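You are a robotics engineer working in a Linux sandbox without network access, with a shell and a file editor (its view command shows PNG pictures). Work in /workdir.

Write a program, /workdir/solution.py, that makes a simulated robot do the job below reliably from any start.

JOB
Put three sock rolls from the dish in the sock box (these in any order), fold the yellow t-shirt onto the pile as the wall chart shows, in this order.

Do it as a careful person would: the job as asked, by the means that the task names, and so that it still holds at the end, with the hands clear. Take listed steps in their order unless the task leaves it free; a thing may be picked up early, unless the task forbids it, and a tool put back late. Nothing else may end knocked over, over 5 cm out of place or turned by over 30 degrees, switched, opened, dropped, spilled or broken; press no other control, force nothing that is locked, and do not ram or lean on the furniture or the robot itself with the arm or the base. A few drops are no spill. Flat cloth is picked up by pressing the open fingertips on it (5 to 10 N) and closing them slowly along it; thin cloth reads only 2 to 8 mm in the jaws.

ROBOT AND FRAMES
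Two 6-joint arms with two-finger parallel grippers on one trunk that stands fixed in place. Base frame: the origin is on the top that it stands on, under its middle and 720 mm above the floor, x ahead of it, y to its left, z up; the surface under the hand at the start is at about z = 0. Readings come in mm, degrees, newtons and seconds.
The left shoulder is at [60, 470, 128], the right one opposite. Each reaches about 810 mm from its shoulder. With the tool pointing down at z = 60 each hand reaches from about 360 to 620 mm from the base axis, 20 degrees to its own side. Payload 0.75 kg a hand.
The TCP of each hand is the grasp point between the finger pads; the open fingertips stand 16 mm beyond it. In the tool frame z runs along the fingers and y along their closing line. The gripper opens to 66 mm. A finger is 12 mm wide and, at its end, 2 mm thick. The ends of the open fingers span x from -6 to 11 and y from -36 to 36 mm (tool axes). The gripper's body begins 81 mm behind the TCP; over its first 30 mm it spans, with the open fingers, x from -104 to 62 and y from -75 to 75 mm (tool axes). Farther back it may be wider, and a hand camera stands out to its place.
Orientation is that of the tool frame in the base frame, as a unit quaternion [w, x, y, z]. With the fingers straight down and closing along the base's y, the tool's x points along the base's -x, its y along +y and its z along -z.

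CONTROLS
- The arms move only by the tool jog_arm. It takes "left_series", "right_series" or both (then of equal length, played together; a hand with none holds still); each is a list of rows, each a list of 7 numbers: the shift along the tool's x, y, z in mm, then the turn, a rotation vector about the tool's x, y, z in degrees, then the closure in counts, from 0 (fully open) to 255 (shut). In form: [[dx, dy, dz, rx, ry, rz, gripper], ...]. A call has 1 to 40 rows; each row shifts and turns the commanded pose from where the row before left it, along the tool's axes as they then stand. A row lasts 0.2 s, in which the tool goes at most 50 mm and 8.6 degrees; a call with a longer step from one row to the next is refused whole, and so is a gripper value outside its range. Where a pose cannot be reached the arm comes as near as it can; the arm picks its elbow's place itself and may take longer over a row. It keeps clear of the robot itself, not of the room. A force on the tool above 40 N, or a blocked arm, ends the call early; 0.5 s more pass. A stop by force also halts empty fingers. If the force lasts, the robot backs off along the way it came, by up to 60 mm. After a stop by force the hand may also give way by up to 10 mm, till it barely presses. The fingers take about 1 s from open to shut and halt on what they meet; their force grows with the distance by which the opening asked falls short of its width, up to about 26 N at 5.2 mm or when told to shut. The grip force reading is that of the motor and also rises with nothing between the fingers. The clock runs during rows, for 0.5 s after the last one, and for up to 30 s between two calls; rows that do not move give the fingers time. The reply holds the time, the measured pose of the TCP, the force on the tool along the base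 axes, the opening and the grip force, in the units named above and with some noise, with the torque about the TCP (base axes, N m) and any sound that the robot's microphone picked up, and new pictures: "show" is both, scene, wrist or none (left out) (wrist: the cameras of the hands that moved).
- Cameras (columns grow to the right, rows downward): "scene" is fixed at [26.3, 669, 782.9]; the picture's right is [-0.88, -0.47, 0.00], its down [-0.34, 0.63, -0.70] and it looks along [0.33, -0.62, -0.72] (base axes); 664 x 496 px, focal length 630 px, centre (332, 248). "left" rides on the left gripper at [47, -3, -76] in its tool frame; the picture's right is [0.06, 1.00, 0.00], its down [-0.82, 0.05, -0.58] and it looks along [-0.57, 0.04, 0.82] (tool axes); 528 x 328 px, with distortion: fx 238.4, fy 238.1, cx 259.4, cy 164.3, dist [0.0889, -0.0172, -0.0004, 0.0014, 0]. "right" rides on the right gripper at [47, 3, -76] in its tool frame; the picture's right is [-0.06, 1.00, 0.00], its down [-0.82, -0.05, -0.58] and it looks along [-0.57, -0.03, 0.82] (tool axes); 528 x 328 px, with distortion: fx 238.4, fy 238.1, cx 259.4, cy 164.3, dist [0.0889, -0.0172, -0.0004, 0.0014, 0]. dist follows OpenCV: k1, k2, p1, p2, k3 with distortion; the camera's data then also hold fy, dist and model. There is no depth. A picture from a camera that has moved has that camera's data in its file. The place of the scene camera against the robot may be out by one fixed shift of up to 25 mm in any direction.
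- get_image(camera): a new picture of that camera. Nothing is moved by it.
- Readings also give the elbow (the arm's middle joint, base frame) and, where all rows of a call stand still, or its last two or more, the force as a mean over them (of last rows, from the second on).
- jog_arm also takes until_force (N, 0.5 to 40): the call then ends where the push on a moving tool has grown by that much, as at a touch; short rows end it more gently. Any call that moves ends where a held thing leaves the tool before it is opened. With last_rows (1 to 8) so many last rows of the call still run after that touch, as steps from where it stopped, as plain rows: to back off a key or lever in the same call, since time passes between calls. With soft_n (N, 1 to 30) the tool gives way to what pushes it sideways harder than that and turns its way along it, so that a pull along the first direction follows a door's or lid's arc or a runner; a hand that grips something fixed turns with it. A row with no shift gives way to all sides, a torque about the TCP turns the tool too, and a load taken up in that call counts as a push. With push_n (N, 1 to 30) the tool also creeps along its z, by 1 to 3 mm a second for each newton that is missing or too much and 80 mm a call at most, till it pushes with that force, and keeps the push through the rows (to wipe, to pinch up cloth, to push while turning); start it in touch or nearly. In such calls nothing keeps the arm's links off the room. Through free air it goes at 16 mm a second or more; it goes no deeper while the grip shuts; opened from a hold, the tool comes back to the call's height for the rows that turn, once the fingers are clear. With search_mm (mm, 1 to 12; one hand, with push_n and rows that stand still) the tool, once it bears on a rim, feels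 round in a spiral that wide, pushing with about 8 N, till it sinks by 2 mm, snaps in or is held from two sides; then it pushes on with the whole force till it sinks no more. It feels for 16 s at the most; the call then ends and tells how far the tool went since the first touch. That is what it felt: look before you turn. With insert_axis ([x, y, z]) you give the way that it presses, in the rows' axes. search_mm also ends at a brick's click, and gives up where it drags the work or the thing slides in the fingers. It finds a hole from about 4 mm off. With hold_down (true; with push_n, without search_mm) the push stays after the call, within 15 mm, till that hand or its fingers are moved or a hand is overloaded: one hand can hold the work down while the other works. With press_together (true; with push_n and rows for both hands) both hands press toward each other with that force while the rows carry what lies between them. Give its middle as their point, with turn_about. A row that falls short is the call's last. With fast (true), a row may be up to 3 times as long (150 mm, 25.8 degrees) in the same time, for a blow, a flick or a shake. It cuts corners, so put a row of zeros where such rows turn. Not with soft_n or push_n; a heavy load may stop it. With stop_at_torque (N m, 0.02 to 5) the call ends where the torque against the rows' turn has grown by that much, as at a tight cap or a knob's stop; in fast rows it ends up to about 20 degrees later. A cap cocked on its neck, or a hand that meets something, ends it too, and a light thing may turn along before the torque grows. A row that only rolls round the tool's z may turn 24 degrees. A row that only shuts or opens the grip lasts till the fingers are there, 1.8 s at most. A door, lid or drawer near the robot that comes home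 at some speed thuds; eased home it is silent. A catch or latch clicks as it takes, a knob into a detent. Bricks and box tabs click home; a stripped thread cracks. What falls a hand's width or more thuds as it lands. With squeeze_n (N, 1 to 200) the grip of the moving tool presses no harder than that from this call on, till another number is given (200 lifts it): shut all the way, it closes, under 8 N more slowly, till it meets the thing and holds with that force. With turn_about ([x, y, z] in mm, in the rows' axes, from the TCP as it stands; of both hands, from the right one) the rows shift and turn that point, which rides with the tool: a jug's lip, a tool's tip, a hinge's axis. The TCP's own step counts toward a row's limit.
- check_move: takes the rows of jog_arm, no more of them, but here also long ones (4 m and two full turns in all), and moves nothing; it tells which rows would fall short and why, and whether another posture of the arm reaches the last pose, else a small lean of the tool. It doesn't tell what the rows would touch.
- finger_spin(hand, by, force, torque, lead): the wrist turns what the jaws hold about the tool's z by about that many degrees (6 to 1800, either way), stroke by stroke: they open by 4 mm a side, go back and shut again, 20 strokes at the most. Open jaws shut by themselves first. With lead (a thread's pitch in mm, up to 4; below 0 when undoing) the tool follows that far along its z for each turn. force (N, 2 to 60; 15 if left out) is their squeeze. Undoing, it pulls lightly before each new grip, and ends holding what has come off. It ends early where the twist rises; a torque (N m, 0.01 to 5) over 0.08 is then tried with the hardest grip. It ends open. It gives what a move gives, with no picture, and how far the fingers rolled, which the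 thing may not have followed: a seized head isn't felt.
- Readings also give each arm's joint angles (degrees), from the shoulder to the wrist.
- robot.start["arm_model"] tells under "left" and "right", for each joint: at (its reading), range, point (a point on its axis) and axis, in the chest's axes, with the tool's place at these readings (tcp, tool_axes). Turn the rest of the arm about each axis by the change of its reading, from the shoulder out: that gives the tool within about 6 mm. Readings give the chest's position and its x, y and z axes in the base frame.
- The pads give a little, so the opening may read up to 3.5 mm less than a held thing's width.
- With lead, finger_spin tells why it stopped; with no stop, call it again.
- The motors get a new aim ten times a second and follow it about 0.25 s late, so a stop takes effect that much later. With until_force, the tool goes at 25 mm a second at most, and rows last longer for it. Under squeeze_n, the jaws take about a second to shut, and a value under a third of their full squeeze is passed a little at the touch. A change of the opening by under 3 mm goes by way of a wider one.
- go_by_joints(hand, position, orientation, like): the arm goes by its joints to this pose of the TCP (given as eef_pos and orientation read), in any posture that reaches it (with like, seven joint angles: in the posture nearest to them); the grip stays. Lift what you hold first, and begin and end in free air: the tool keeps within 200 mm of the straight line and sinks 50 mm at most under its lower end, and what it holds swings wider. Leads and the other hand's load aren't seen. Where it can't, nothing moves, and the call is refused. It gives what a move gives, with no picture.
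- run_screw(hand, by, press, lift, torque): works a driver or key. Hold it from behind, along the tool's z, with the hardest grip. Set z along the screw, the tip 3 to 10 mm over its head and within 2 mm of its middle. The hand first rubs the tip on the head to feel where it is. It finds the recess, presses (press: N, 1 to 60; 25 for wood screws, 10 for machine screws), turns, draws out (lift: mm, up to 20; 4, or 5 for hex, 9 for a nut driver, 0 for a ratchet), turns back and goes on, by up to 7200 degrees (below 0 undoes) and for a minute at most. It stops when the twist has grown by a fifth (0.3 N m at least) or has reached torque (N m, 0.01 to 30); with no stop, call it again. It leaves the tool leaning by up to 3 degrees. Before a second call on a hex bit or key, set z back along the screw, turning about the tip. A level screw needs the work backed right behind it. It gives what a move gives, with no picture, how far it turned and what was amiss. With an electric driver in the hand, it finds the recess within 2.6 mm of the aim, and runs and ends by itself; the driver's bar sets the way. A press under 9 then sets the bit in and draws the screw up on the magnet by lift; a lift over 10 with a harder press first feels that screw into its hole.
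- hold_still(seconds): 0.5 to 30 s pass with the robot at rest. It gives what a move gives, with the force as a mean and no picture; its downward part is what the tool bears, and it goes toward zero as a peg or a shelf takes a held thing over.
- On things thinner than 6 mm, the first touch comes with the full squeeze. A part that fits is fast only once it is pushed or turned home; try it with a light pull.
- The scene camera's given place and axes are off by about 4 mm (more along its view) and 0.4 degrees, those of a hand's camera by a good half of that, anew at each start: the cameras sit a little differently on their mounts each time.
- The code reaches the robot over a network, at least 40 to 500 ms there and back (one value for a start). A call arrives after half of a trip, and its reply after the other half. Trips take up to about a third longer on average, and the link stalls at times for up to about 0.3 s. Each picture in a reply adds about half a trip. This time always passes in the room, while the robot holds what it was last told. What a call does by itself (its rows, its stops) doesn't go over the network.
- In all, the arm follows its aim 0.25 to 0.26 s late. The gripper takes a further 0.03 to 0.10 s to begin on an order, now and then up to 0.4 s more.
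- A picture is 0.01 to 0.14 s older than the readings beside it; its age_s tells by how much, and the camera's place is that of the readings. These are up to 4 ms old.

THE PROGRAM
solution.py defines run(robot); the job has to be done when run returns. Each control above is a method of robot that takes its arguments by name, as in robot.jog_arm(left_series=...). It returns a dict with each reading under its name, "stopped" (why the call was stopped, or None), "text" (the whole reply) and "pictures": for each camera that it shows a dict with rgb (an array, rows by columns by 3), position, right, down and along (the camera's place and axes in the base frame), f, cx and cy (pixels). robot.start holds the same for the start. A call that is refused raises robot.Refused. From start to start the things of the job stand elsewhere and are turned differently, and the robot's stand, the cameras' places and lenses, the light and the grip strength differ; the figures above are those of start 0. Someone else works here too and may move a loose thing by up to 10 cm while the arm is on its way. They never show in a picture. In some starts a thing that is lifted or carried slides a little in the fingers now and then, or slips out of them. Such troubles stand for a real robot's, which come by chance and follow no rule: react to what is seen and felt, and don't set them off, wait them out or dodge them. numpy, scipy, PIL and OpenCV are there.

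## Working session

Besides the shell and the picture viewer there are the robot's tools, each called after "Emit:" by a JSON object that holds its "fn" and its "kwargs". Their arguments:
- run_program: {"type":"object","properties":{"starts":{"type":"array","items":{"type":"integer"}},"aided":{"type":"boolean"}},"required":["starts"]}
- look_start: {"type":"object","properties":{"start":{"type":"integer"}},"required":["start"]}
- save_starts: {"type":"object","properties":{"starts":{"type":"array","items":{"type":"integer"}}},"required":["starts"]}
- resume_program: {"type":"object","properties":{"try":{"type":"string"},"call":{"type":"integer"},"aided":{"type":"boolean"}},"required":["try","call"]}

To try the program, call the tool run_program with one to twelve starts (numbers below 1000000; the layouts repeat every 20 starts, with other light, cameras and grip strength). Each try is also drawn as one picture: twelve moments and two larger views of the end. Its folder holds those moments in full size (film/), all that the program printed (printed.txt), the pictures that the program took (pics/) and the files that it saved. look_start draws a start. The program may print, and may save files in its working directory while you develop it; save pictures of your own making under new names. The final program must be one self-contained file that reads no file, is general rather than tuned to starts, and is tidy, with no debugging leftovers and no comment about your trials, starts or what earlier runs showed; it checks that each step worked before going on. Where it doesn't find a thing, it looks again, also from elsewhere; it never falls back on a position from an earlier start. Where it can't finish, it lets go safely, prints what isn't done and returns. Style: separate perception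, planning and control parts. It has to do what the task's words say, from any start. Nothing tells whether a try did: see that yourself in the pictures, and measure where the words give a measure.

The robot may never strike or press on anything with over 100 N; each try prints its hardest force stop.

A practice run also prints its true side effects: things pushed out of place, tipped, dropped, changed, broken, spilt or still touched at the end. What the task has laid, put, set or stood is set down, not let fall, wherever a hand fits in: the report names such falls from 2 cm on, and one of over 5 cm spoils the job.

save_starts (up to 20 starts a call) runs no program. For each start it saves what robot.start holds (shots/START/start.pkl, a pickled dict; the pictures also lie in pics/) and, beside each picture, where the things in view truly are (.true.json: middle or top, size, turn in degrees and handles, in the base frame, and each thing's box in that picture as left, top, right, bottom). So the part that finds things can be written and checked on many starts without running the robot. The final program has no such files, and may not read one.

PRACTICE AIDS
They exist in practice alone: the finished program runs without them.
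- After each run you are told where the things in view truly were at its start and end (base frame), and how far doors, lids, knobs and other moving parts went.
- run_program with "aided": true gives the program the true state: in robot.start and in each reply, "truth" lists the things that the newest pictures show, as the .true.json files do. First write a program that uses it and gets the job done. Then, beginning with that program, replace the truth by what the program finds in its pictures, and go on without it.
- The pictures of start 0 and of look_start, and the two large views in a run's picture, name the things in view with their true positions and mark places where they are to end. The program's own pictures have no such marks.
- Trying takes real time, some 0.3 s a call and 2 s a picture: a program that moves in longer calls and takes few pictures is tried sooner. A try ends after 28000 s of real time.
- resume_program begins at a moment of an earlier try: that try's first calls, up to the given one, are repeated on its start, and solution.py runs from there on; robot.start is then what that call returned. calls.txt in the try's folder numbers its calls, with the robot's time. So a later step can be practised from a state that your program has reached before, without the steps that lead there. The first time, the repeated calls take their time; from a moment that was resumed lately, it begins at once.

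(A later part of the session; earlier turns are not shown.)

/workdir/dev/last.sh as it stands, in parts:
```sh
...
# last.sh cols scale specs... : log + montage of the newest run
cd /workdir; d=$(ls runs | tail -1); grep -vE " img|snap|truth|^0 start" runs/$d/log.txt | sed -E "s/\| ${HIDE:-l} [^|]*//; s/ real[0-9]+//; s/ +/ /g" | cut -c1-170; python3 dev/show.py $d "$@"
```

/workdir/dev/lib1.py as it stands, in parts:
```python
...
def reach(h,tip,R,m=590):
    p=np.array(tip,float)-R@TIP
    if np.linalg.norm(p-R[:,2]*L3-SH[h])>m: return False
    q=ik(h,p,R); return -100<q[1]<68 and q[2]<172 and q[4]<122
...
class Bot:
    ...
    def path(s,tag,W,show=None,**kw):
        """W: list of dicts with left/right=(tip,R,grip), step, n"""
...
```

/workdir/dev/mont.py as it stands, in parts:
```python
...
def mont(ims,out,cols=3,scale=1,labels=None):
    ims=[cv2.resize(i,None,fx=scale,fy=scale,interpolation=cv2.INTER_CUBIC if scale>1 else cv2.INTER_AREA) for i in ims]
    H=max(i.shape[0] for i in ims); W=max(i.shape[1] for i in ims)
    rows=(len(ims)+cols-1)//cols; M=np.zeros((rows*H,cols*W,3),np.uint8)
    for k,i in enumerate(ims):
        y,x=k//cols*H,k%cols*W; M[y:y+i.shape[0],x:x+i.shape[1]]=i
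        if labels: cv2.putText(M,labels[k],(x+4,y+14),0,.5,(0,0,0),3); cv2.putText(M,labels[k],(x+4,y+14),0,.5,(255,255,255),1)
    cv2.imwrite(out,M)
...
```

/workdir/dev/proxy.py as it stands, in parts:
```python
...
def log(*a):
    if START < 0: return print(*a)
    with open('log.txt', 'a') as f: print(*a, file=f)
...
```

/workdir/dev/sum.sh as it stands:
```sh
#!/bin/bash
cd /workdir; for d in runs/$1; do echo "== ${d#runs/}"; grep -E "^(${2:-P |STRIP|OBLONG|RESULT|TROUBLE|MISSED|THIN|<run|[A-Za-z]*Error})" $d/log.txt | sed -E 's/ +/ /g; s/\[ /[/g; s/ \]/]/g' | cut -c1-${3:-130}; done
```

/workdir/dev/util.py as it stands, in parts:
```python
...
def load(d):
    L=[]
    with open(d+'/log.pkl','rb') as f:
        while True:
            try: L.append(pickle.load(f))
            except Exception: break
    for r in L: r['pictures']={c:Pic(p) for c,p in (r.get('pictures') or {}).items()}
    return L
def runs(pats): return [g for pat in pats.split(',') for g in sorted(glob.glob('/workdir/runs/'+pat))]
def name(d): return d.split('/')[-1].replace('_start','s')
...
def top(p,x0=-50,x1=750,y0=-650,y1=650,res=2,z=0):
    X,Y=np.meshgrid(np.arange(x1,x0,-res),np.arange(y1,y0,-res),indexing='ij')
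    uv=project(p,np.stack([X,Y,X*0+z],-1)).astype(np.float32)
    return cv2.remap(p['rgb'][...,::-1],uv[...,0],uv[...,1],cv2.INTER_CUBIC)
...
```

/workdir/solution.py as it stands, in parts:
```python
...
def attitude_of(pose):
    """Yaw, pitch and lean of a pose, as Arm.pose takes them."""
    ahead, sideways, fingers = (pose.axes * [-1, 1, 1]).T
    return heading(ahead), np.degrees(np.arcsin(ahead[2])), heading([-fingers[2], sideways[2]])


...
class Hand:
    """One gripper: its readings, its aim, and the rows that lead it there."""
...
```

View /workdir/tmp/m.png

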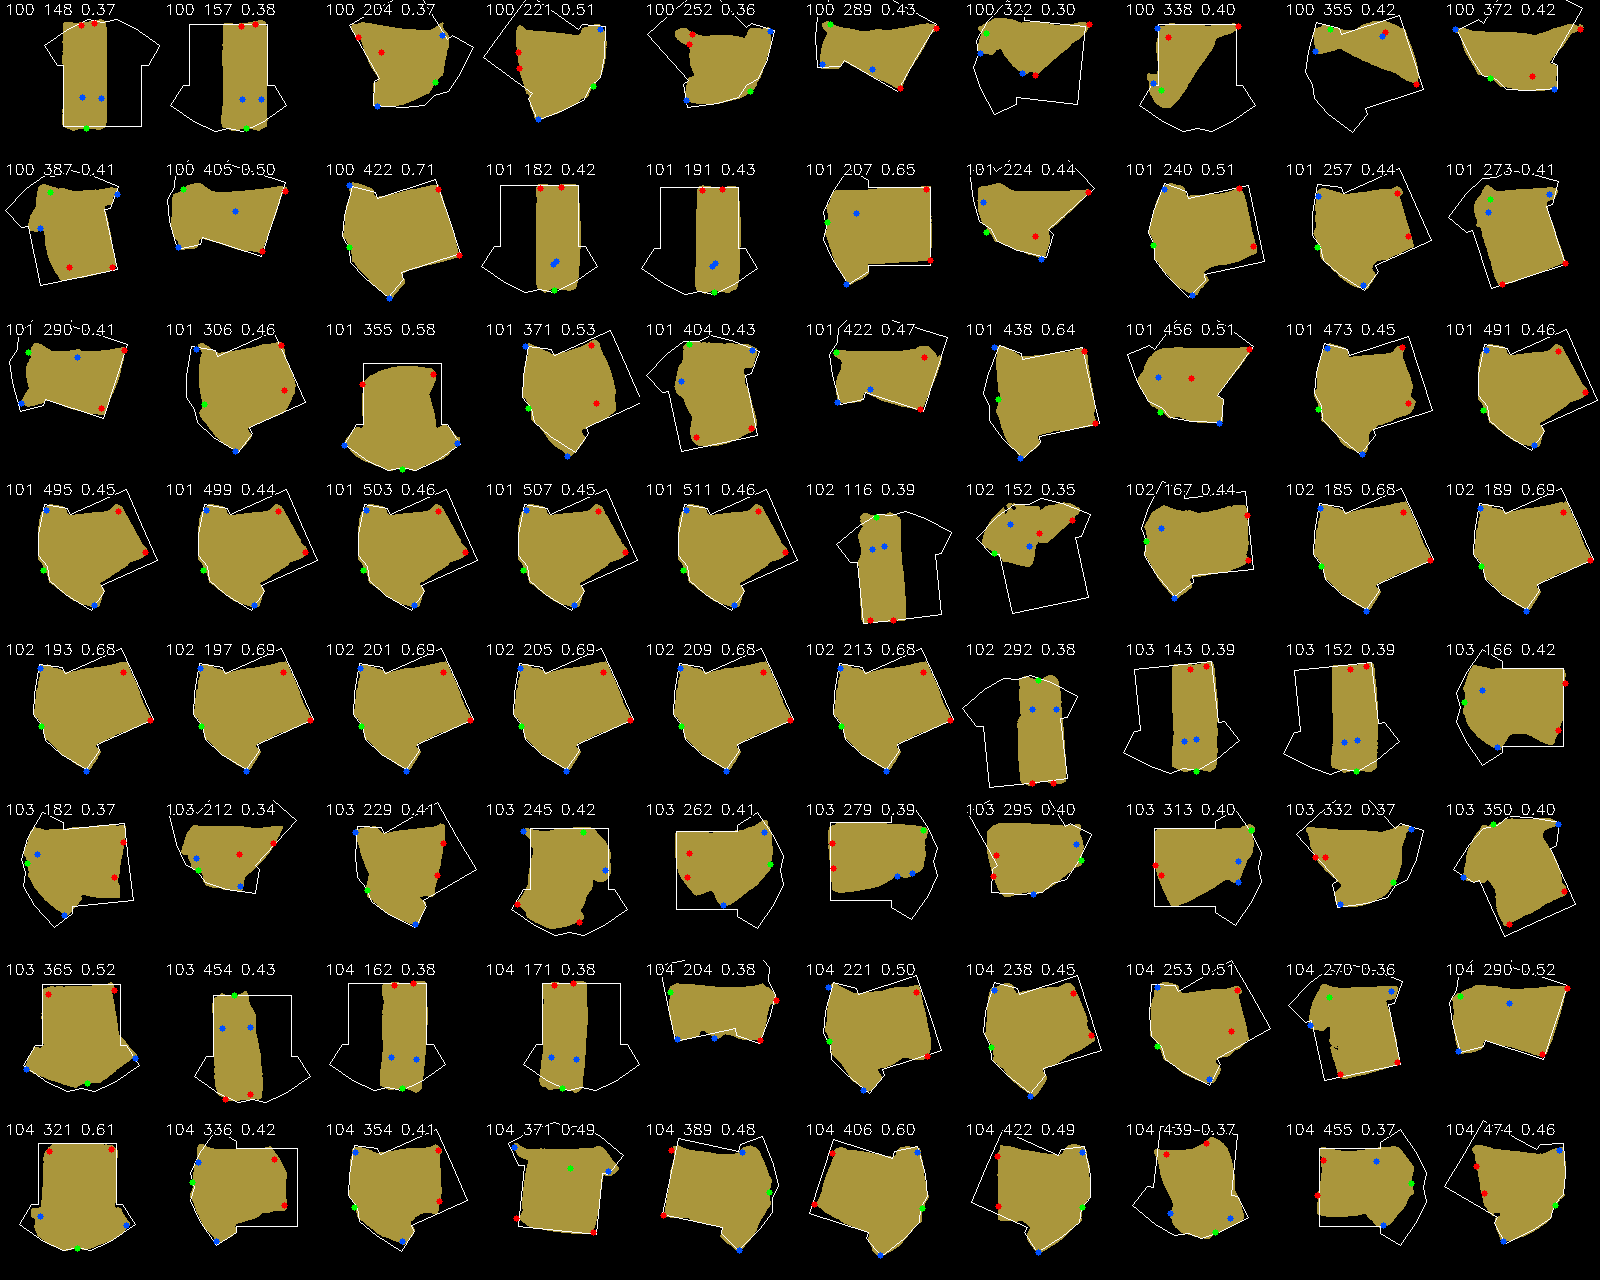

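```bash
cd /workdir && cat > dev/strips.py <<'E'
"""flat + strip (+next) top views"""
import sys,re; sys.path.insert(0,'/workdir/dev')
from util import *; from mont import mont
ims=[];lab=[]
for d in runs(sys.argv[1]):
    L=load(d); txt=open(d+'/log.txt',errors='ignore').read().splitlines(); last=[];Pp=''
    for l in txt:
        m=re.match(r'(\d+) snap look',l)
        if m: last.append([int(m.group(1)),0])
        m=re.search(r'^    truth.* top (\d+)',l)
        if m and last and not last[-1][1]: last[-1][1]=m.group(1)
        if l.startswith('P '): Pp=' '.join(x.split('=')[-1] for x in l.split()[int(sys.argv[4]):])
        if l.startswith('STRIP'):
            a,b=[[r for r in L if r['n']==n][0]['pictures']['scene'] for n,_ in last[-2:]]
            ims.append(np.hstack([top(a,100,600,-300,200,3),][:0]+[cv2.resize(top(a,90,610,-290,190,1.5),(200,347),interpolation=cv2.INTER_AREA),top(b,90,610,-190,80,1.5)])); lab.append(f"{name(d)[4:]} z{last[-1][1]} {Pp}")
print(len(ims)); mont(ims,'/workdir/tmp/m.png',int(sys.argv[2]),float(sys.argv[3]),lab)
E
python3 dev/strips.py '019*' 5 1 3; grep -aE "^(OBLONG|STRIP|GRIP)|truth|fold_in_half r" runs/019_start97/log.txt | grep -a -A9 -B2 "^STRIP" | sed -E "s/ real[0-9]+//; s/ +/ /g" | cut -c1-170
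```

```text
22
 truth [[125, -95, 18], [118, -23, 24], [403, -5, 16], [415, -57, 7], [538, -44, 2]] top 53.0 c [338.0, -53.0, 9.0]
OBLONG [328.5 -55.2] [ 2. 430.7 170.9 10. -18.9]
STRIP [430.7 170.9 10. ]
GRIP [2.0, 3.5]
137 fold_in_half r8 t219.2 | l [318 0 85] e[ 2 -1 0] F[ 5 -7 -1] w2.0 | r [ 320 -121 84] e[ 0 0 -1] F[ 4 5 -1] w3.5
 truth [[134, -95, 18], [127, -22, 24], [387, -11, 21], [394, -67, 30], [330, -54, 93]] top 104.0 c [309.0, -57.0, 21.0]
139 fold_in_half r7 t221.4 | l [122 -3 36] e[3 1 4] F[3 1 6] w2.0 | r [ 127 -128 32] e[ 4 -2 0] F[0 1 3] w3.5
 truth [[102, -89, 16], [102, -14, 21], [247, -8, 21], [224, -70, 20], [113, -58, 10]] top 38.0 c [211.0, -61.0, 14.0]
OBLONG [196.9 -60.8] [178.1 213.2 177.4 5.6 -6.9]
 truth [[581, -49, 13], [571, -122, 18], [423, -106, 19], [457, -49, 19], [563, -77, 6]] top 37.0 c [468.0, -62.0, 13.0]
OBLONG [482.8 -68.1] [-10.2 209.9 179. 5.3 -8.3]
OBLONG [479.5 -64.5] [ -9.9 208.6 182.3 3.5 -29.2]
--
 truth [[138, -93, 10], [133, -20, 20], [451, -13, 23], [444, -118, 24], [546, -59, 2]] top 46.0 c [348.0, -58.0, 9.0]
OBLONG [340.4 -57.5] [ 0.9 428.2 178.8 15.8 -34.6]
STRIP [428.2 178.8 15.8]
GRIP [3.8, 3.8]
573 fold_in_half r8 t1139.4 | l [329 -16 65] e[ 2 -3 0] F[ 5 -7 -2] w3.8 | r [ 336 -115 63] e[ 8 -2 -2] F[5 4 0] w3.8
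 truth [[147, -94, 10], [143, -21, 21], [378, -19, 16], [393, -116, 33], [333, -54, 64]] top 71.0 c [324.0, -61.0, 16.0]
575 fold_in_half r6 t1141.5 | l [132 -17 33] e[ 1 -5 1] F[ 1 -3 2] w3.8 | r [ 144 -115 28] e[11 -5 -4] F[0 1 1] w3.8
 truth [[97, -110, 9], [80, -40, 21], [261, -8, 14], [274, -96, 5], [129, -60, 7]] top 45.0 c [215.0, -55.0, 15.0]
OBLONG [188. -57.5] [-169. 224.3 188.7 4.3 -13.5]
 truth [[601, -50, 9], [593, -119, 22], [413, -87, 12], [430, -1, 5], [554, -83, 6]] top 45.0 c [471.0, -59.0, 14.0]
OBLONG [500.7 -69.6] [ -9. 225.1 190.1 6.8 -12.6]
OBLONG [496.3 -67.3] [ -7.4 223.9 184.5 6.4 -54.5]
```

View /workdir/tmp/m.png

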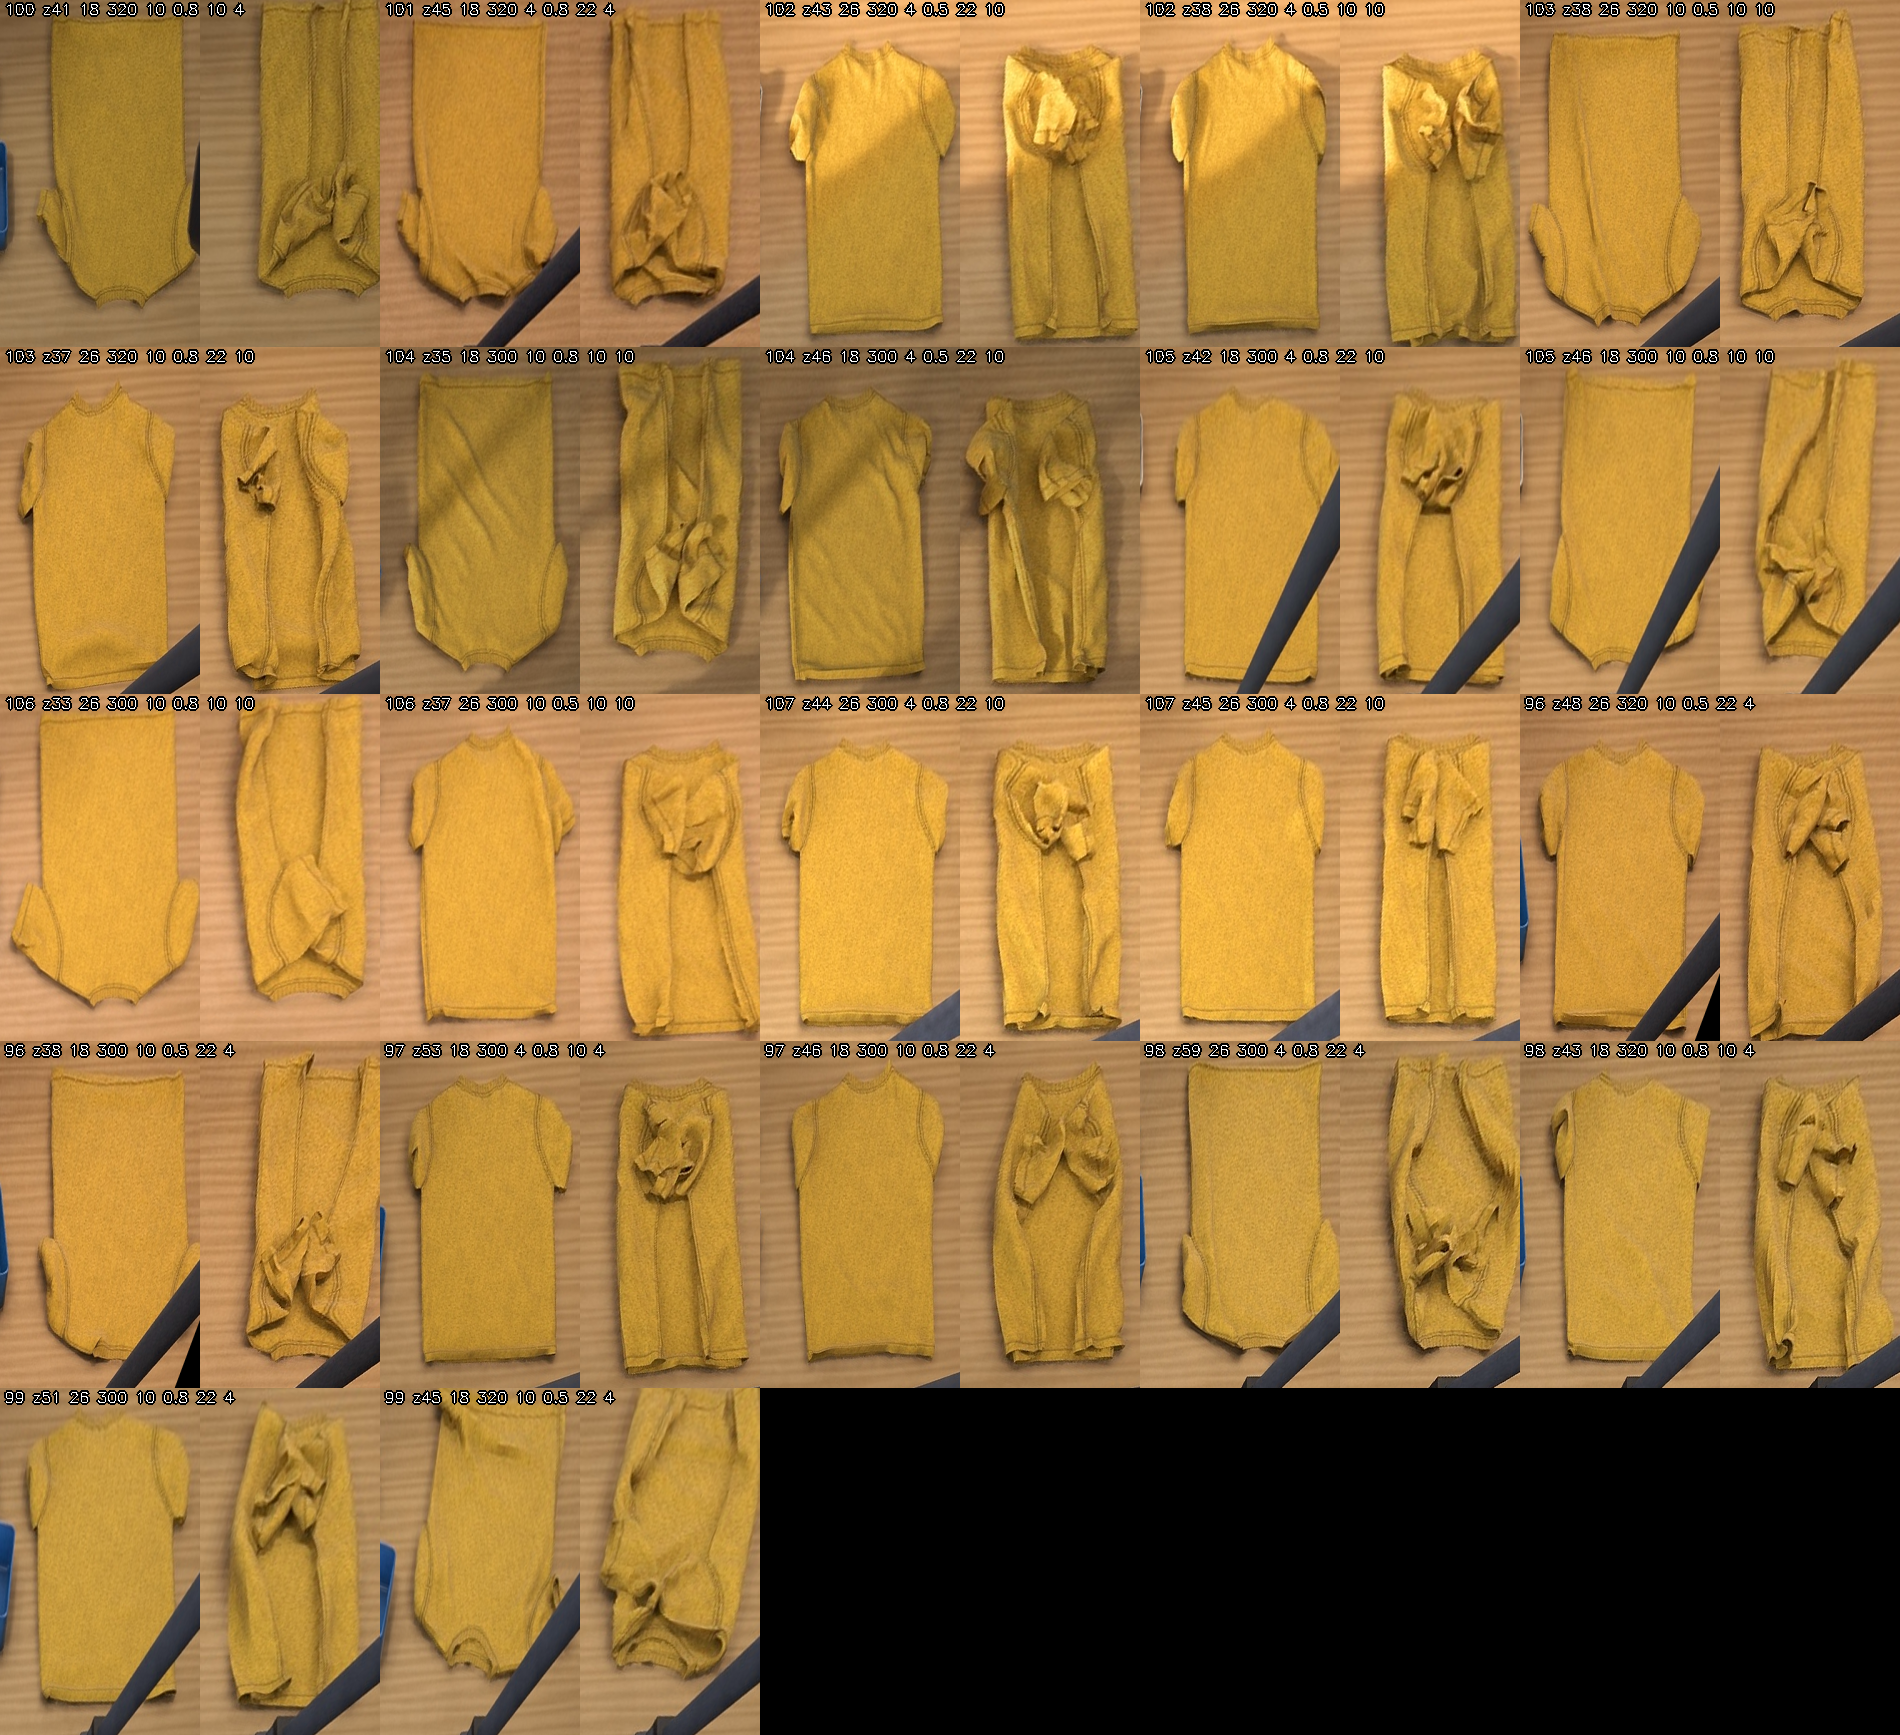

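```bash
cd /workdir && python3 - <<'E'
import sys; sys.path.insert(0,'dev')
from util import *
import solution as S
for d in runs('019*,018*'):
    for r in load(d):
        t=r.get('text','')
        if re.search('(fold_in_half|collar_over)$',r['tag']) and r['left_eef_pos'][0]<200:
            h=S.Hand('left',1,r); p=h.read_pose; w=p.tip-p.axes@(S.TIP+h.arm.HAND*S.UP); m=re.search(r'(\w+ hand out of reach.*)',t)
            print(name(d),p.tip,np.array(S.attitude_of(p)),'wrist',w,round(np.hypot(*w[:2])),m and m.group(1)[:4]+m.group(1)[60:170])
E
grep -a FACEDOWN -B1 runs/019*/log.txt | grep -av '^--' | paste - - | sed -E 's/runs.019_start//g; s/.log.txt//g; s/np.float32|np.int64//g' | cut -c1-90
```

```text
019s102 [134.3 -25.1  41.9] [-93.5  36.9  22.7] wrist [ 58.2  97.3 202.5] 113 leftw 6 (row 6: the arm would meet the robot's body; short by 25.0 mm and 0.0 degrees)
019s102 [127.8 -20.7  56. ] [-92.   31.7  22. ] wrist [ 50.6  85.  227.6] 99 leftw 6 (row 6: the arm would meet the robot's body; short by 13.0 mm and 0.0 degrees)
019s103 [128.1 -12.1  43.6] [-87.3  32.3  17.8] wrist [ 57.2  92.3 218.7] 109 leftw 6 (row 6: the arm would meet the robot's body; short by 15.0 mm and 0.0 degrees)
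019s104 [130.   -6.8  40.1] [-79.7  30.5  15.2] wrist [ 55.8  84.9 220.8] 102 leftw 7 (row 7: the arm would meet the robot's body; short by 10.0 mm and 0.0 degrees)
019s105 [119.    2.   30.9] [-93.9  34.3  19.2] wrist [ 56.  119.5 200.6] 132 leftw 6 (row 6: the arm would meet the robot's body; short by 8.0 mm and 0.0 degrees)
019s106 [118.3  -5.4  49.7] [-80.2  27.5  15.4] wrist [ 45.9  77.3 235.4] 90 leftw 6 (row 6: the arm would meet the robot's body; short by 32.0 mm and 0.0 degrees)
019s107 [127.4 -18.3  45.7] [-93.8  32.3  21.4] wrist [ 55.9  92.  216.8] 108 leftw 7 (row 7: the arm would meet the robot's body; short by 18.0 mm and 0.0 degrees)
019s107 [129.8 -23.6  41.4] [-96.1  40.5  21.3] wrist [ 65.6 112.5 196. ] 130 leftw 7 (row 7: the arm would meet the robot's body; short by 5.0 mm and 0.0 degrees)
019s96 [127.4  -8.9  36. ] [-84.7  37.5  16. ] wrist [ 56.7 109.3 202.1] 123 leftw 7 (row 7: the arm would meet the robot's body; short by 6.0 mm and 0.0 degrees)
019s97 [141.5  14.2  28.9] [-78.7  31.4  14.6] wrist [ 67.4 108.2 208.4] 128 None
019s97 [159.1  -1.4  28.6] [-79.4  42.1  15.3] wrist [ 77.9 123.5 184.7] 146 None
019s98 [138.5  -5.4  29.1] [-75.5  34.   13.6] wrist [ 60.4  93.4 204.4] 111 None
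019s99 [111.7  -5.4  38.8] [-93.8  41.1  19.2] wrist [ 49.5 131.2 193.9] 140 leftw 6 (row 6: the arm would meet the robot's body; short by 16.0 mm and 0.0 degrees)
018s85 [132.1  36.   37.7] [-94.9  28.8  15.7] wrist [ 82.3 138.5 221. ] 161 None
018s87 [130.6  69.4  40.5] [-99.2  28.   16.9] wrist [ 83.8 173.1 223.9] 192 None
018s88 [127.5  37.6  41.6] [-88.1  31.1  12.8] wrist [ 76.2 142.5 223.2] 162 None
018s90 [145.4  53.5  40.7] [-92.7  28.4  15.1] wrist [ 93.8 152.9 225.2] 179 None
018s94 [158.6  49.7  34.4] [-89.8  27.3  14.9] wrist [102.7 143.1 220.8] 176 None
018s95 [146.7  47.7  36.6] [-93.4  26.3  17.9] wrist [ 86.  140.3 221.9] 165 None
100-NECK ((3.3035483), (6))	100:FACEDOWN False 127.3 -61.5 -0.5
100-NECK ((0.17849106), (-14))	100:FACEDOWN True 569.8 -78.3 -178.6
101-NECK ((3.2488897), (4))	101:FACEDOWN False 124.7 -67.5 -0.4
101-NECK ((0.025396388), (6))	101:FACEDOWN True 572.7 -54.2 -179.7
101-NECK ((3.1641219), (14))	101:FACEDOWN False 129.1 -73.6 -1.1
102-NECK ((0.13922662), (0))	102:FACEDOWN True 124.8 -78.8 1.7
102-NECK ((0.16536573), (4))	102:FACEDOWN True 127.3 -73.2 1.0
103-NECK ((3.432456), (2))	103:FACEDOWN False 131.5 -56.7 -0.2
103-NECK ((0.15306903), (0))	103:FACEDOWN True 569.0 -44.0 -179.7
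103-NECK ((0.19207904), (-6))	103:FACEDOWN True 125.6 -68.0 3.6
104-NECK ((3.3010917), (2))	104:FACEDOWN False 127.4 -60.9 -1.2
104-NECK ((0.23568396), (2))	104:FACEDOWN True 570.4 -80.5 179.6
104-NECK ((0.1729888), (-4))	104:FACEDOWN True 124.3 -64.0 2.0
105-NECK ((0.22945654), (8))	105:FACEDOWN True 123.0 -59.6 0.2
105-NECK ((3.1786213), (14))	105:FACEDOWN False 127.9 -57.6 0.7
105-NECK ((0.12586859), (-10))	105:FACEDOWN True 572.5 -50.2 177.5
106-NECK ((3.6015112), (4))	106:FACEDOWN False 123.3 -52.0 -1.9
106-NECK ((0.21284115), (-10))	106:FACEDOWN True 572.0 -46.8 -178.5
106-NECK ((0.26874912), (-14))	106:FACEDOWN True 119.1 -54.3 1.1
107-NECK ((0.29125458), (-10))	107:FACEDOWN True 125.9 -71.9 0.6
107-NECK ((0.226667), (-14))	107:FACEDOWN True 132.1 -74.0 0.6
96-NECK ((3.6887755), (8))	96:FACEDOWN False 122.8 -55.2 -0.3
96-NECK ((0.2408811), (2))	96:FACEDOWN True 127.6 -52.2 -1.4
96-NECK ((3.3464632), (-2))	96:FACEDOWN False 123.1 -57.4 -1.8
96-NECK ((0.14004928), (6))	96:FACEDOWN True 572.5 -95.3 178.1
97-NECK ((0.24247883), (-10))	97:FACEDOWN True 126.8 -60.7 1.0
97-NECK ((0.3499061), (12))	97:FACEDOWN True 134.7 -56.3 -1.0
98-NECK ((2.9936633), (-2))	98:FACEDOWN False 119.9 -56.3 0.3
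98-NECK ((0.40923154), (-14))	98:FACEDOWN True 566.2 -64.0 -179.1
98-NECK ((0.2715784), (12))	98:FACEDOWN True 130.3 -46.7 -0.1
99-NECK ((0.21779683), (-6))	99:FACEDOWN True 124.0 -56.7 2.1
99-NECK ((0.25878227), (-14))	99:FACEDOWN False 576.4 -82.0 174.5
```

```bash
cd /workdir && for s in 105 107 98; do grep -avE " img|snap|truth" runs/019_start$s/log.txt | grep -a -m1 -B7 -A7 "^MISSED" | sed -E "s/ real[0-9]+//; s/ +/ /g" | cut -c1-150; done
```

```text
123 take.approach r29 t213.4 | l [537 7 68] e[ 1 2 -2] F[-12 8 -1] w64.4 | r [ 532 -120 71] e[-2 -6 1] F[-9 -6 0] w65.9
pinch left moved [-3.9 -0.1 0. ] [546. 5.2 0. ] [-88.5 35. -2. ]
pinch right moved [0. 0. 0.] [ 548.1 -113. 0. ] [91.5 28. 4. ]
126 take.pinch r7 t216.2 | l [536 0 11] e[ 4 -3 15] F[ 3 -1 14] w43.9 | r [ 538 -110 9] e[ 3 -1 13] F[1 0 8] w44.3
127 pinch.press r3 t217.5 | l [536 0 12] e[ 4 -3 16] F[-4 4 11] w43.9 | r [ 539 -109 9] e[ 3 0 15] F[-1 -2 11] w44.3
128 take.pinch r10 t220.7 | l [522 -1 12] e[ 8 -3 16] F[11 -8 13] w7.2 | r [ 524 -107 9] e[ 6 2 16] F[ 8 4 14] w0.0
129 fold_in_half.take r1 t222.2 | l [518 4 19] e[4 1 5] F[ 2 -1 -2] w2.9 | r [ 517 -114 13] e[-1 -5 -1] F[ 0 1 -5] w0.0
MISSED ['right']
130 fold_in_half.take r8 t224.5 | l [518 4 20] e[4 1 6] F[ 2 -2 -2] w2.9 | r [ 534 -119 69] e[ 0 -6 -1] F[-5 -2 0] w65.5
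pinch right moved [-4. -0.1 0. ] [ 544.1 -113.1 0. ] [91.5 28. 4. ]
132 take.pinch r8 t227.2 | l [518 3 21] e[4 0 7] F[ 2 -2 -2] w2.9 | r [ 530 -110 8] e[ 2 -1 12] F[ 3 -1 11] w52.6
133 take.pinch r12 t230.3 | l [518 3 22] e[4 0 8] F[ 2 -2 -2] w2.9 | r [ 513 -108 10] e[ 6 1 14] F[10 4 13] w4.0
134 fold_in_half.take r1 t231.3 | l [518 3 22] e[4 0 8] F[ 3 -2 -1] w2.9 | r [ 506 -113 14] e[-1 -3 0] F[ 1 1 -3] w4.0
GRIP [2.9, 4.0]
135 fold_in_half r8 t233.7 | l [320 8 59] e[ 3 3 -6] F[ 5 -7 -1] w2.9 | r [ 322 -119 64] e[ 1 -3 -1] F[ 5 6 -2] w4.0
pinch left moved [8. 0.1 0. ] [564. -9.1 0. ] [-89.1 41. 2. ]
pinch right moved [6. 0.1 0. ] [ 564.1 -127.2 0. ] [90.9 28. 4. ]
495 take.pinch r8 t952.9 | l [553 -14 6] e[ 3 -7 10] F[ 3 -2 4] w43.8 | r [ 555 -124 4] e[7 6 8] F[2 1 3] w44.0
496 pinch.press r3 t954.1 | l [554 -15 5] e[ 4 -8 15] F[-9 7 8] w44.0 | r [ 556 -122 2] e[ 8 7 12] F[ 6 1 10] w44.2
497 pinch.press r3 t955.2 | l [555 -16 6] e[ 5 -9 19] F[-2 2 9] w44.0 | r [ 556 -122 2] e[ 8 7 12] F[ 7 2 11] w44.2
498 take.pinch r10 t957.8 | l [542 -16 4] e[ 9 -9 18] F[11 -8 10] w0.0 | r [ 543 -121 3] e[13 9 13] F[11 5 11] w0.0
499 fold_in_half.take r2 t958.8 | l [535 -9 14] e[ 3 -2 0] F[ 2 -1 -3] w0.0 | r [ 536 -127 16] e[5 3 2] F[ 8 3 -3] w0.0
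MISSED ['left', 'right']
500 fold_in_half.take r8 t960.9 | l [552 -11 79] e[ 2 -2 9] F[-12 9 -1] w66.0 | r [ 554 -124 74] e[4 3 4] F[-12 -6 -1] w66.0
pinch left moved [0. 0. 0.] [564. -9.1 0. ] [-89.1 41. 2. ]
pinch right moved [8. 0.1 0. ] [ 572.1 -127.1 0. ] [90.9 28. 4. ]
503 take.pinch r8 t963.4 | l [553 -14 5] e[ 6 -6 9] F[ 7 -3 7] w51.7 | r [ 560 -124 4] e[7 5 8] F[2 1 3] w51.5
504 pinch.press r3 t964.5 | l [553 -14 5] e[ 6 -6 13] F[1 1 9] w51.7 | r [ 561 -123 2] e[ 8 6 12] F[2 0 6] w51.7
505 pinch.press r3 t965.7 | l [553 -14 5] e[ 6 -6 13] F[1 0 9] w51.7 | r [ 562 -122 2] e[ 9 7 17] F[-3 -2 9] w51.7
506 take.pinch r12 t968.7 | l [535 -15 5] e[ 9 -7 13] F[12 -8 9] w3.3 | r [ 547 -121 3] e[15 8 18] F[11 5 13] w4.0
pinch left moved [2.4 0.9 0. ] [591.6 35.1 0. ] [-68.6 36. -6. ]
pinch right moved [-3.1 -1.2 0. ] [617.6 -96.9 0. ] [111.4 28. -16. ]
194 take.pinch r8 t335.9 | l [581 27 7] e[ 4 -2 11] F[2 0 6] w44.2 | r [610 -98 15] e[ 5 3 19] F[ 5 1 13] w43.7
195 pinch.press r3 t337.1 | l [582 27 7] e[ 5 -3 15] F[1 1 8] w44.2 | r [610 -98 15] e[ 5 3 19] F[ 2 0 13] w43.7
196 pinch.press r3 t338.3 | l [583 26 6] e[ 6 -3 18] F[-1 3 10] w44.2 | r [610 -98 15] e[ 5 3 19] F[ 2 -1 13] w43.7
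197 take.pinch r10 t340.9 | l [573 21 7] e[12 -2 19] F[11 -5 12] w3.6 | r [ 594 -103 9] e[ 6 4 13] F[12 6 11] w0.0
198 unfold.take r2 t341.9 | l [562 24 13] e[ 2 1 -1] F[ 0 -1 -4] w3.1 | r [ 591 -107 19] e[3 0 5] F[11 5 -3] w0.0
MISSED ['right']
199 unfold.take r8 t344.1 | l [563 23 16] e[2 1 2] F[ 0 0 -2] w3.1 | r [ 606 -104 70] e[ 1 -2 0] F[-4 -2 0] w65.8
pinch right moved [1.4 0.5 0. ] [618.9 -96.3 0. ] [111.4 28. -16. ]
201 take.pinch r8 t346.4 | l [563 23 17] e[2 0 3] F[ 1 -1 -3] w3.1 | r [608 -98 15] e[ 5 3 19] F[ 7 2 14] w52.1
202 take.pinch r12 t349.4 | l [563 23 19] e[2 0 5] F[ 3 -1 -3] w3.1 | r [ 590 -104 9] e[ 6 4 13] F[12 6 11] w3.6
203 unfold.take r1 t350.1 | l [563 23 19] e[3 0 5] F[ 2 -2 -3] w3.1 | r [ 585 -110 15] e[ 1 -2 1] F[ 0 0 -4] w3.4
204 unfold.hang_and_lay r14 t353.8 | l [402 0 489] e[ 2 -2 -1] F[ 0 0 -3] w3.1 | r [ 399 -128 490] e[-1 4 0] F[ -8 -2 -10] w3.4
205 unfold.hang_and_lay r25 t359.5 | l [554 6 16] e[2 4 2] F[-10 7 0] w3.1 | r [ 551 -137 14] e[-1 -4 0] F[-10 -4 -1] w3.4
```

```bash
cd /workdir && grep -avE "truth" runs/019_start97/log.txt | tail -42 | grep -av " img" | sed -E "s/\| l [^|]*//; s/ real[0-9]+//; s/ +/ /g" | cut -c1-150; python3 dev/show.py '019_start97' 4 0.85 'crop:snap half' 'right:^(159|161|172|594) ' 'right:inspect img:-4:' 'zoomp:snap end' 'zoomp:snap look:-1:'
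```

```text
591 snap look 
OBLONG [500.7 -69.6] [ -9. 225.1 190.1 6.8 -12.6]
592 inspect r13 t1183.8 | r [473 -17 302] e[ 5 -2 1] F[ 0 -2 1] w66.0
594 inspect r4 t1185.5 | r [517 -4 301] e[5 2 0] F[1 0 2] w66.0
596 inspect r2 t1186.7 | r [518 -21 301] e[ 4 2 -3] F[-1 -1 -4] w66.0
OBLONG [496.3 -67.3] [ -7.4 223.9 184.5 6.4 -54.5]
PACKET 0 [223.9 184.5 6.4 84.5 50.6 22.5 1.4 -10. ]
598 scoop.approach r19 t1191.6 | r [ 489 -165 58] e[11 -4 3] F[2 1 2] w43.5
599 stack.scoop r4 t1193.0 | r [ 488 -155 29] e[10 0 3] F[ 1 -1 3] w43.5
600 stack.scoop r6 t1194.9 | r [ 482 -149 11] e[10 0 6] F[-3 -4 13] w43.2
601 stack.scoop r8 t1203.2 | r [ 482 -148 4] e[9 2 4] F[2 0 7] w6.5
602 stack r3 t1204.4 | r [ 492 -149 22] e[10 0 2] F[ 6 4 -3] w3.5
SCOOP 3.5
603 stack.withdraw r9 t1206.9 | r [ 485 -173 90] e[ 6 -1 0] F[-8 -6 -2] w24.0
604 scoop.approach r12 t1209.9 | r [ 486 -159 58] e[8 0 1] F[2 0 2] w48.5
605 stack.scoop r4 t1211.3 | r [ 487 -152 31] e[8 0 3] F[2 0 2] w48.5
606 stack.scoop r6 t1213.2 | r [ 484 -147 13] e[11 1 6] F[ 0 -2 10] w48.5
607 stack.scoop r8 t1215.4 | r [ 484 -145 7] e[10 1 7] F[1 0 6] w7.2
608 stack r3 t1216.6 | r [ 493 -144 22] e[9 0 2] F[ 6 4 -2] w6.5
SCOOP 6.5
609 stack r25 t1222.8 | r [ 400 -527 71] e[9 3 3] F[1 0 2] w4.5
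610 stack.withdraw r7 t1225.0 | r [ 397 -541 139] e[9 1 1] F[ 0 -1 -3] w27.5
611 inspect r20 t1229.6 | r [ 441 -431 349] e[5 0 2] F[ 1 0 -3] w63.5
613 inspect r4 t1231.3 | r [ 502 -386 327] e[4 2 1] F[-6 -1 -6] w63.5
615 inspect r3 t1232.6 | r [ 456 -420 344] e[4 0 0] F[6 0 4] w63.5
OBLONG [ 432.8 -454.2] [-17.3 203. 189.9 40.6 -15.6]
PACKET 42.0 [203. 189.9 40.6 88.8 45.9 32.2 1.1 -20. ]
617 snap end 
RESULT [28.5 7. -2. ]
618 take_off.approach r20 t1237.9 | r [ 512 -410 118] e[8 4 6] F[2 0 4] w63.5
619 take_off.pinch r8 t1240.1 | r [ 512 -413 48] e[11 3 10] F[ 0 1 11] w40.5
620 take_off.pinch r10 t1242.7 | r [ 512 -420 46] e[11 -4 8] F[ 4 -1 9] w0.0
621 take_off r5 t1244.3 | r [ 508 -414 170] e[7 3 0] F[-1 0 -3] w0.0
TROUBLE the cloth could not be pinched
10
```

View /workdir/tmp/m.png

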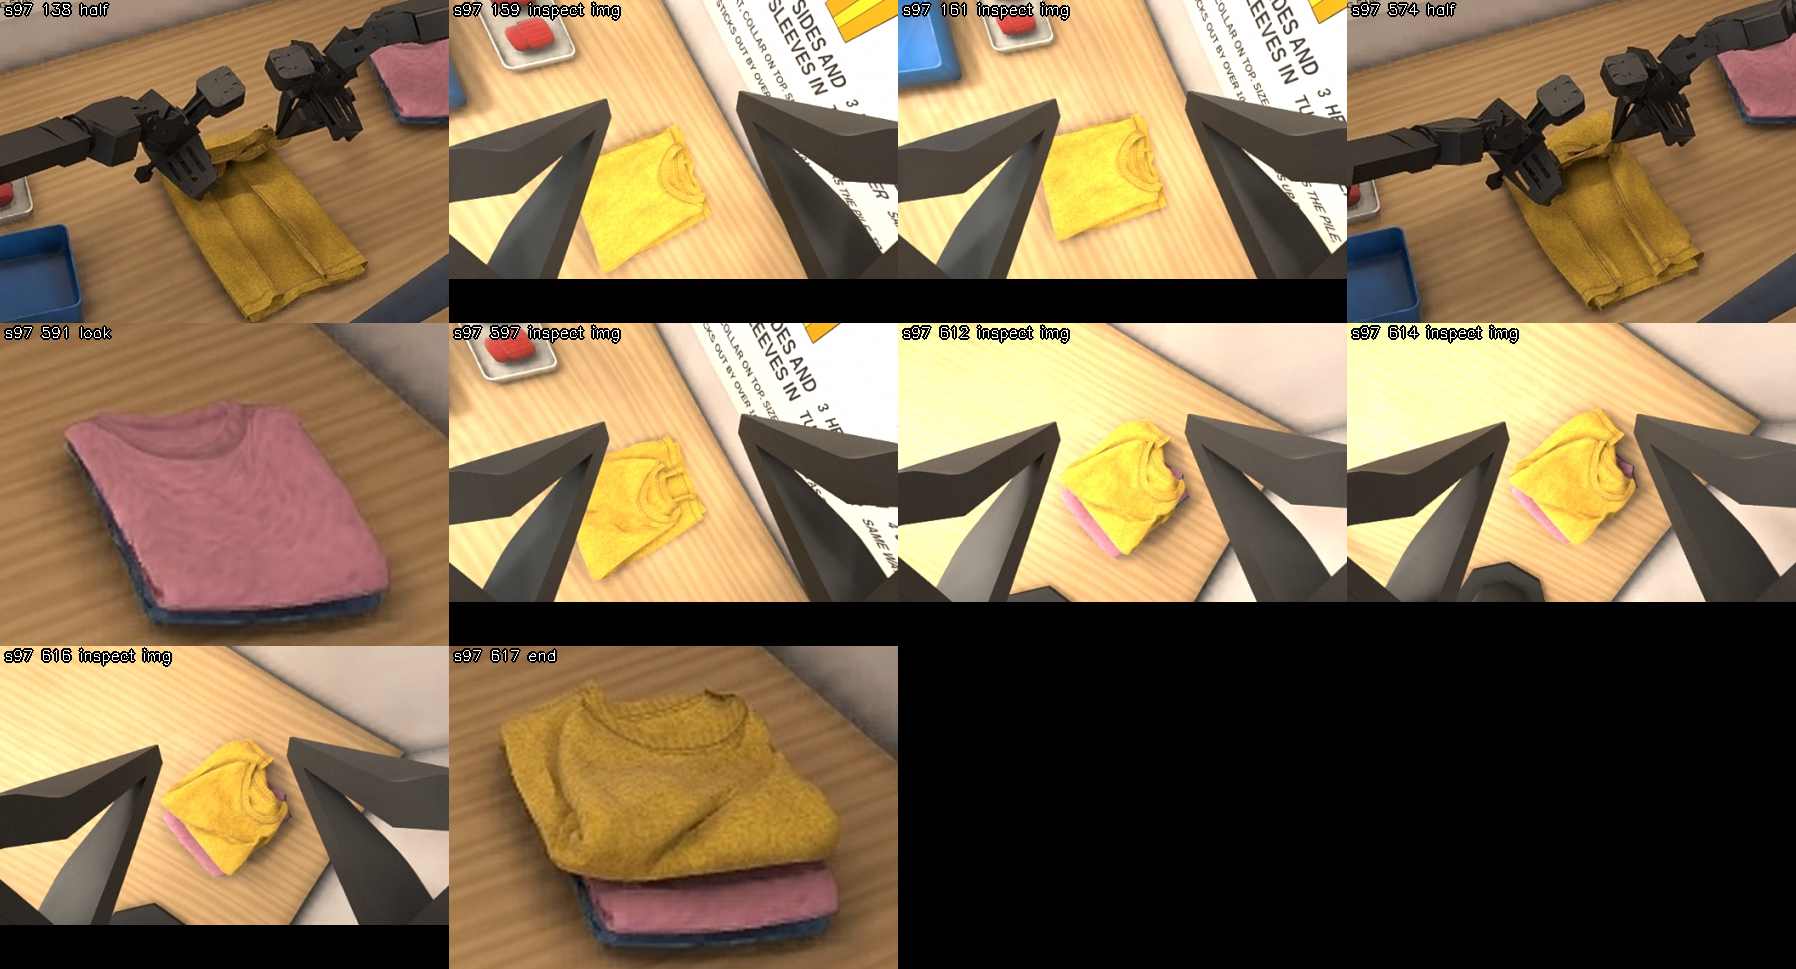

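```bash
cd /workdir && for s in 97 96 102; do echo == $s; grep -aE "\.look r" runs/019_start$s/log.txt | sed -E 's/^([0-9]+) [^ ]+ r[0-9]+ t([0-9]+)\.[0-9] real([0-9]+).*\| l .*e(\[[^]]*\]).*\| r .*e(\[[^]]*\]).*/\1 t\2 R\3 \4\5/; s/ +/ /g; s/\[ /[/g' | awk 'NR%2==0' | tr '\n' ';'; echo; done; grep -a "stopped" runs/019_start97/log.txt | cut -c1-140
```

```text
== 97
51 t73 R314 [4 1 1][-8 1 -1];126 t202 R914 [2 4 0][-1 4 -1];151 t258 R1153 [2 0 0][-1 5 -1];195 t343 R1538 [5 0 -2][-1 6 1];226 t411 R1888 [2 3 -2][-1 5 3];259 t483 R2211 [1 3 -3][0 5 1];292 t554 R2487 [4 -5 -4][-1 5 0];322 t621 R2800 [0 -3 0][-3 1 0];354 t690 R3076 [3 -1 -1][0 4 2];389 t763 R3363 [0 -3 1][1 0 1];421 t834 R3713 [1 -1 0][-1 0 0];449 t901 R4003 [3 0 1][1 4 0];480 t971 R4293 [1 -3 2][4 1 1];511 t1040 R4646 [-1 -3 1][3 -1 0];577 t1151 R5141 [1 -3 1][2 0 -3];588 t1179 R5212 [0 -2 2][-1 -2 0];
== 96
51 t88 R350 [1 2 2][-3 0 0];80 t168 R677 [0 2 2][-3 -1 0];112 t249 R1080 [-1 7 5][-1 -1 1];144 t329 R1433 [-2 6 4][-2 -1 2];178 t410 R1793 [2 7 4][-2 1 2];216 t500 R2141 [0 2 2][-2 2 2];251 t583 R2480 [-2 6 2][-5 1 0];285 t666 R2859 [-3 7 4][-2 0 1];318 t747 R3198 [-1 7 4][-4 0 1];347 t824 R3482 [-3 6 3][-3 0 2];412 t954 R3991 [-2 -2 2][0 5 -2];445 t1034 R4432 [8 -2 2][2 5 -2];478 t1115 R4887 [10 0 2][1 5 -3];510 t1196 R5267 [10 0 2][1 4 -6];544 t1282 R5537 [8 1 1][-1 4 -6];611 t1418 R5983 [13 -2 -1][-25 -16 14];
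== 102
51 t88 R379 [-3 -1 2][-2 2 0];113 t216 R932 [-4 -2 1][-1 -1 0];149 t297 R1381 [-1 -1 1][0 4 -2];182 t377 R1784 [-1 -1 0][0 3 -3];190 t383 R1794 [-3 -1 0][-3 2 -1];198 t389 R1803 [-3 -1 1][-4 2 0];206 t395 R1811 [-4 0 1][-4 1 0];225 t437 R1985 [2 -4 -1][2 5 -1];289 t570 R2499 [-1 -3 -1][-2 1 2];
```

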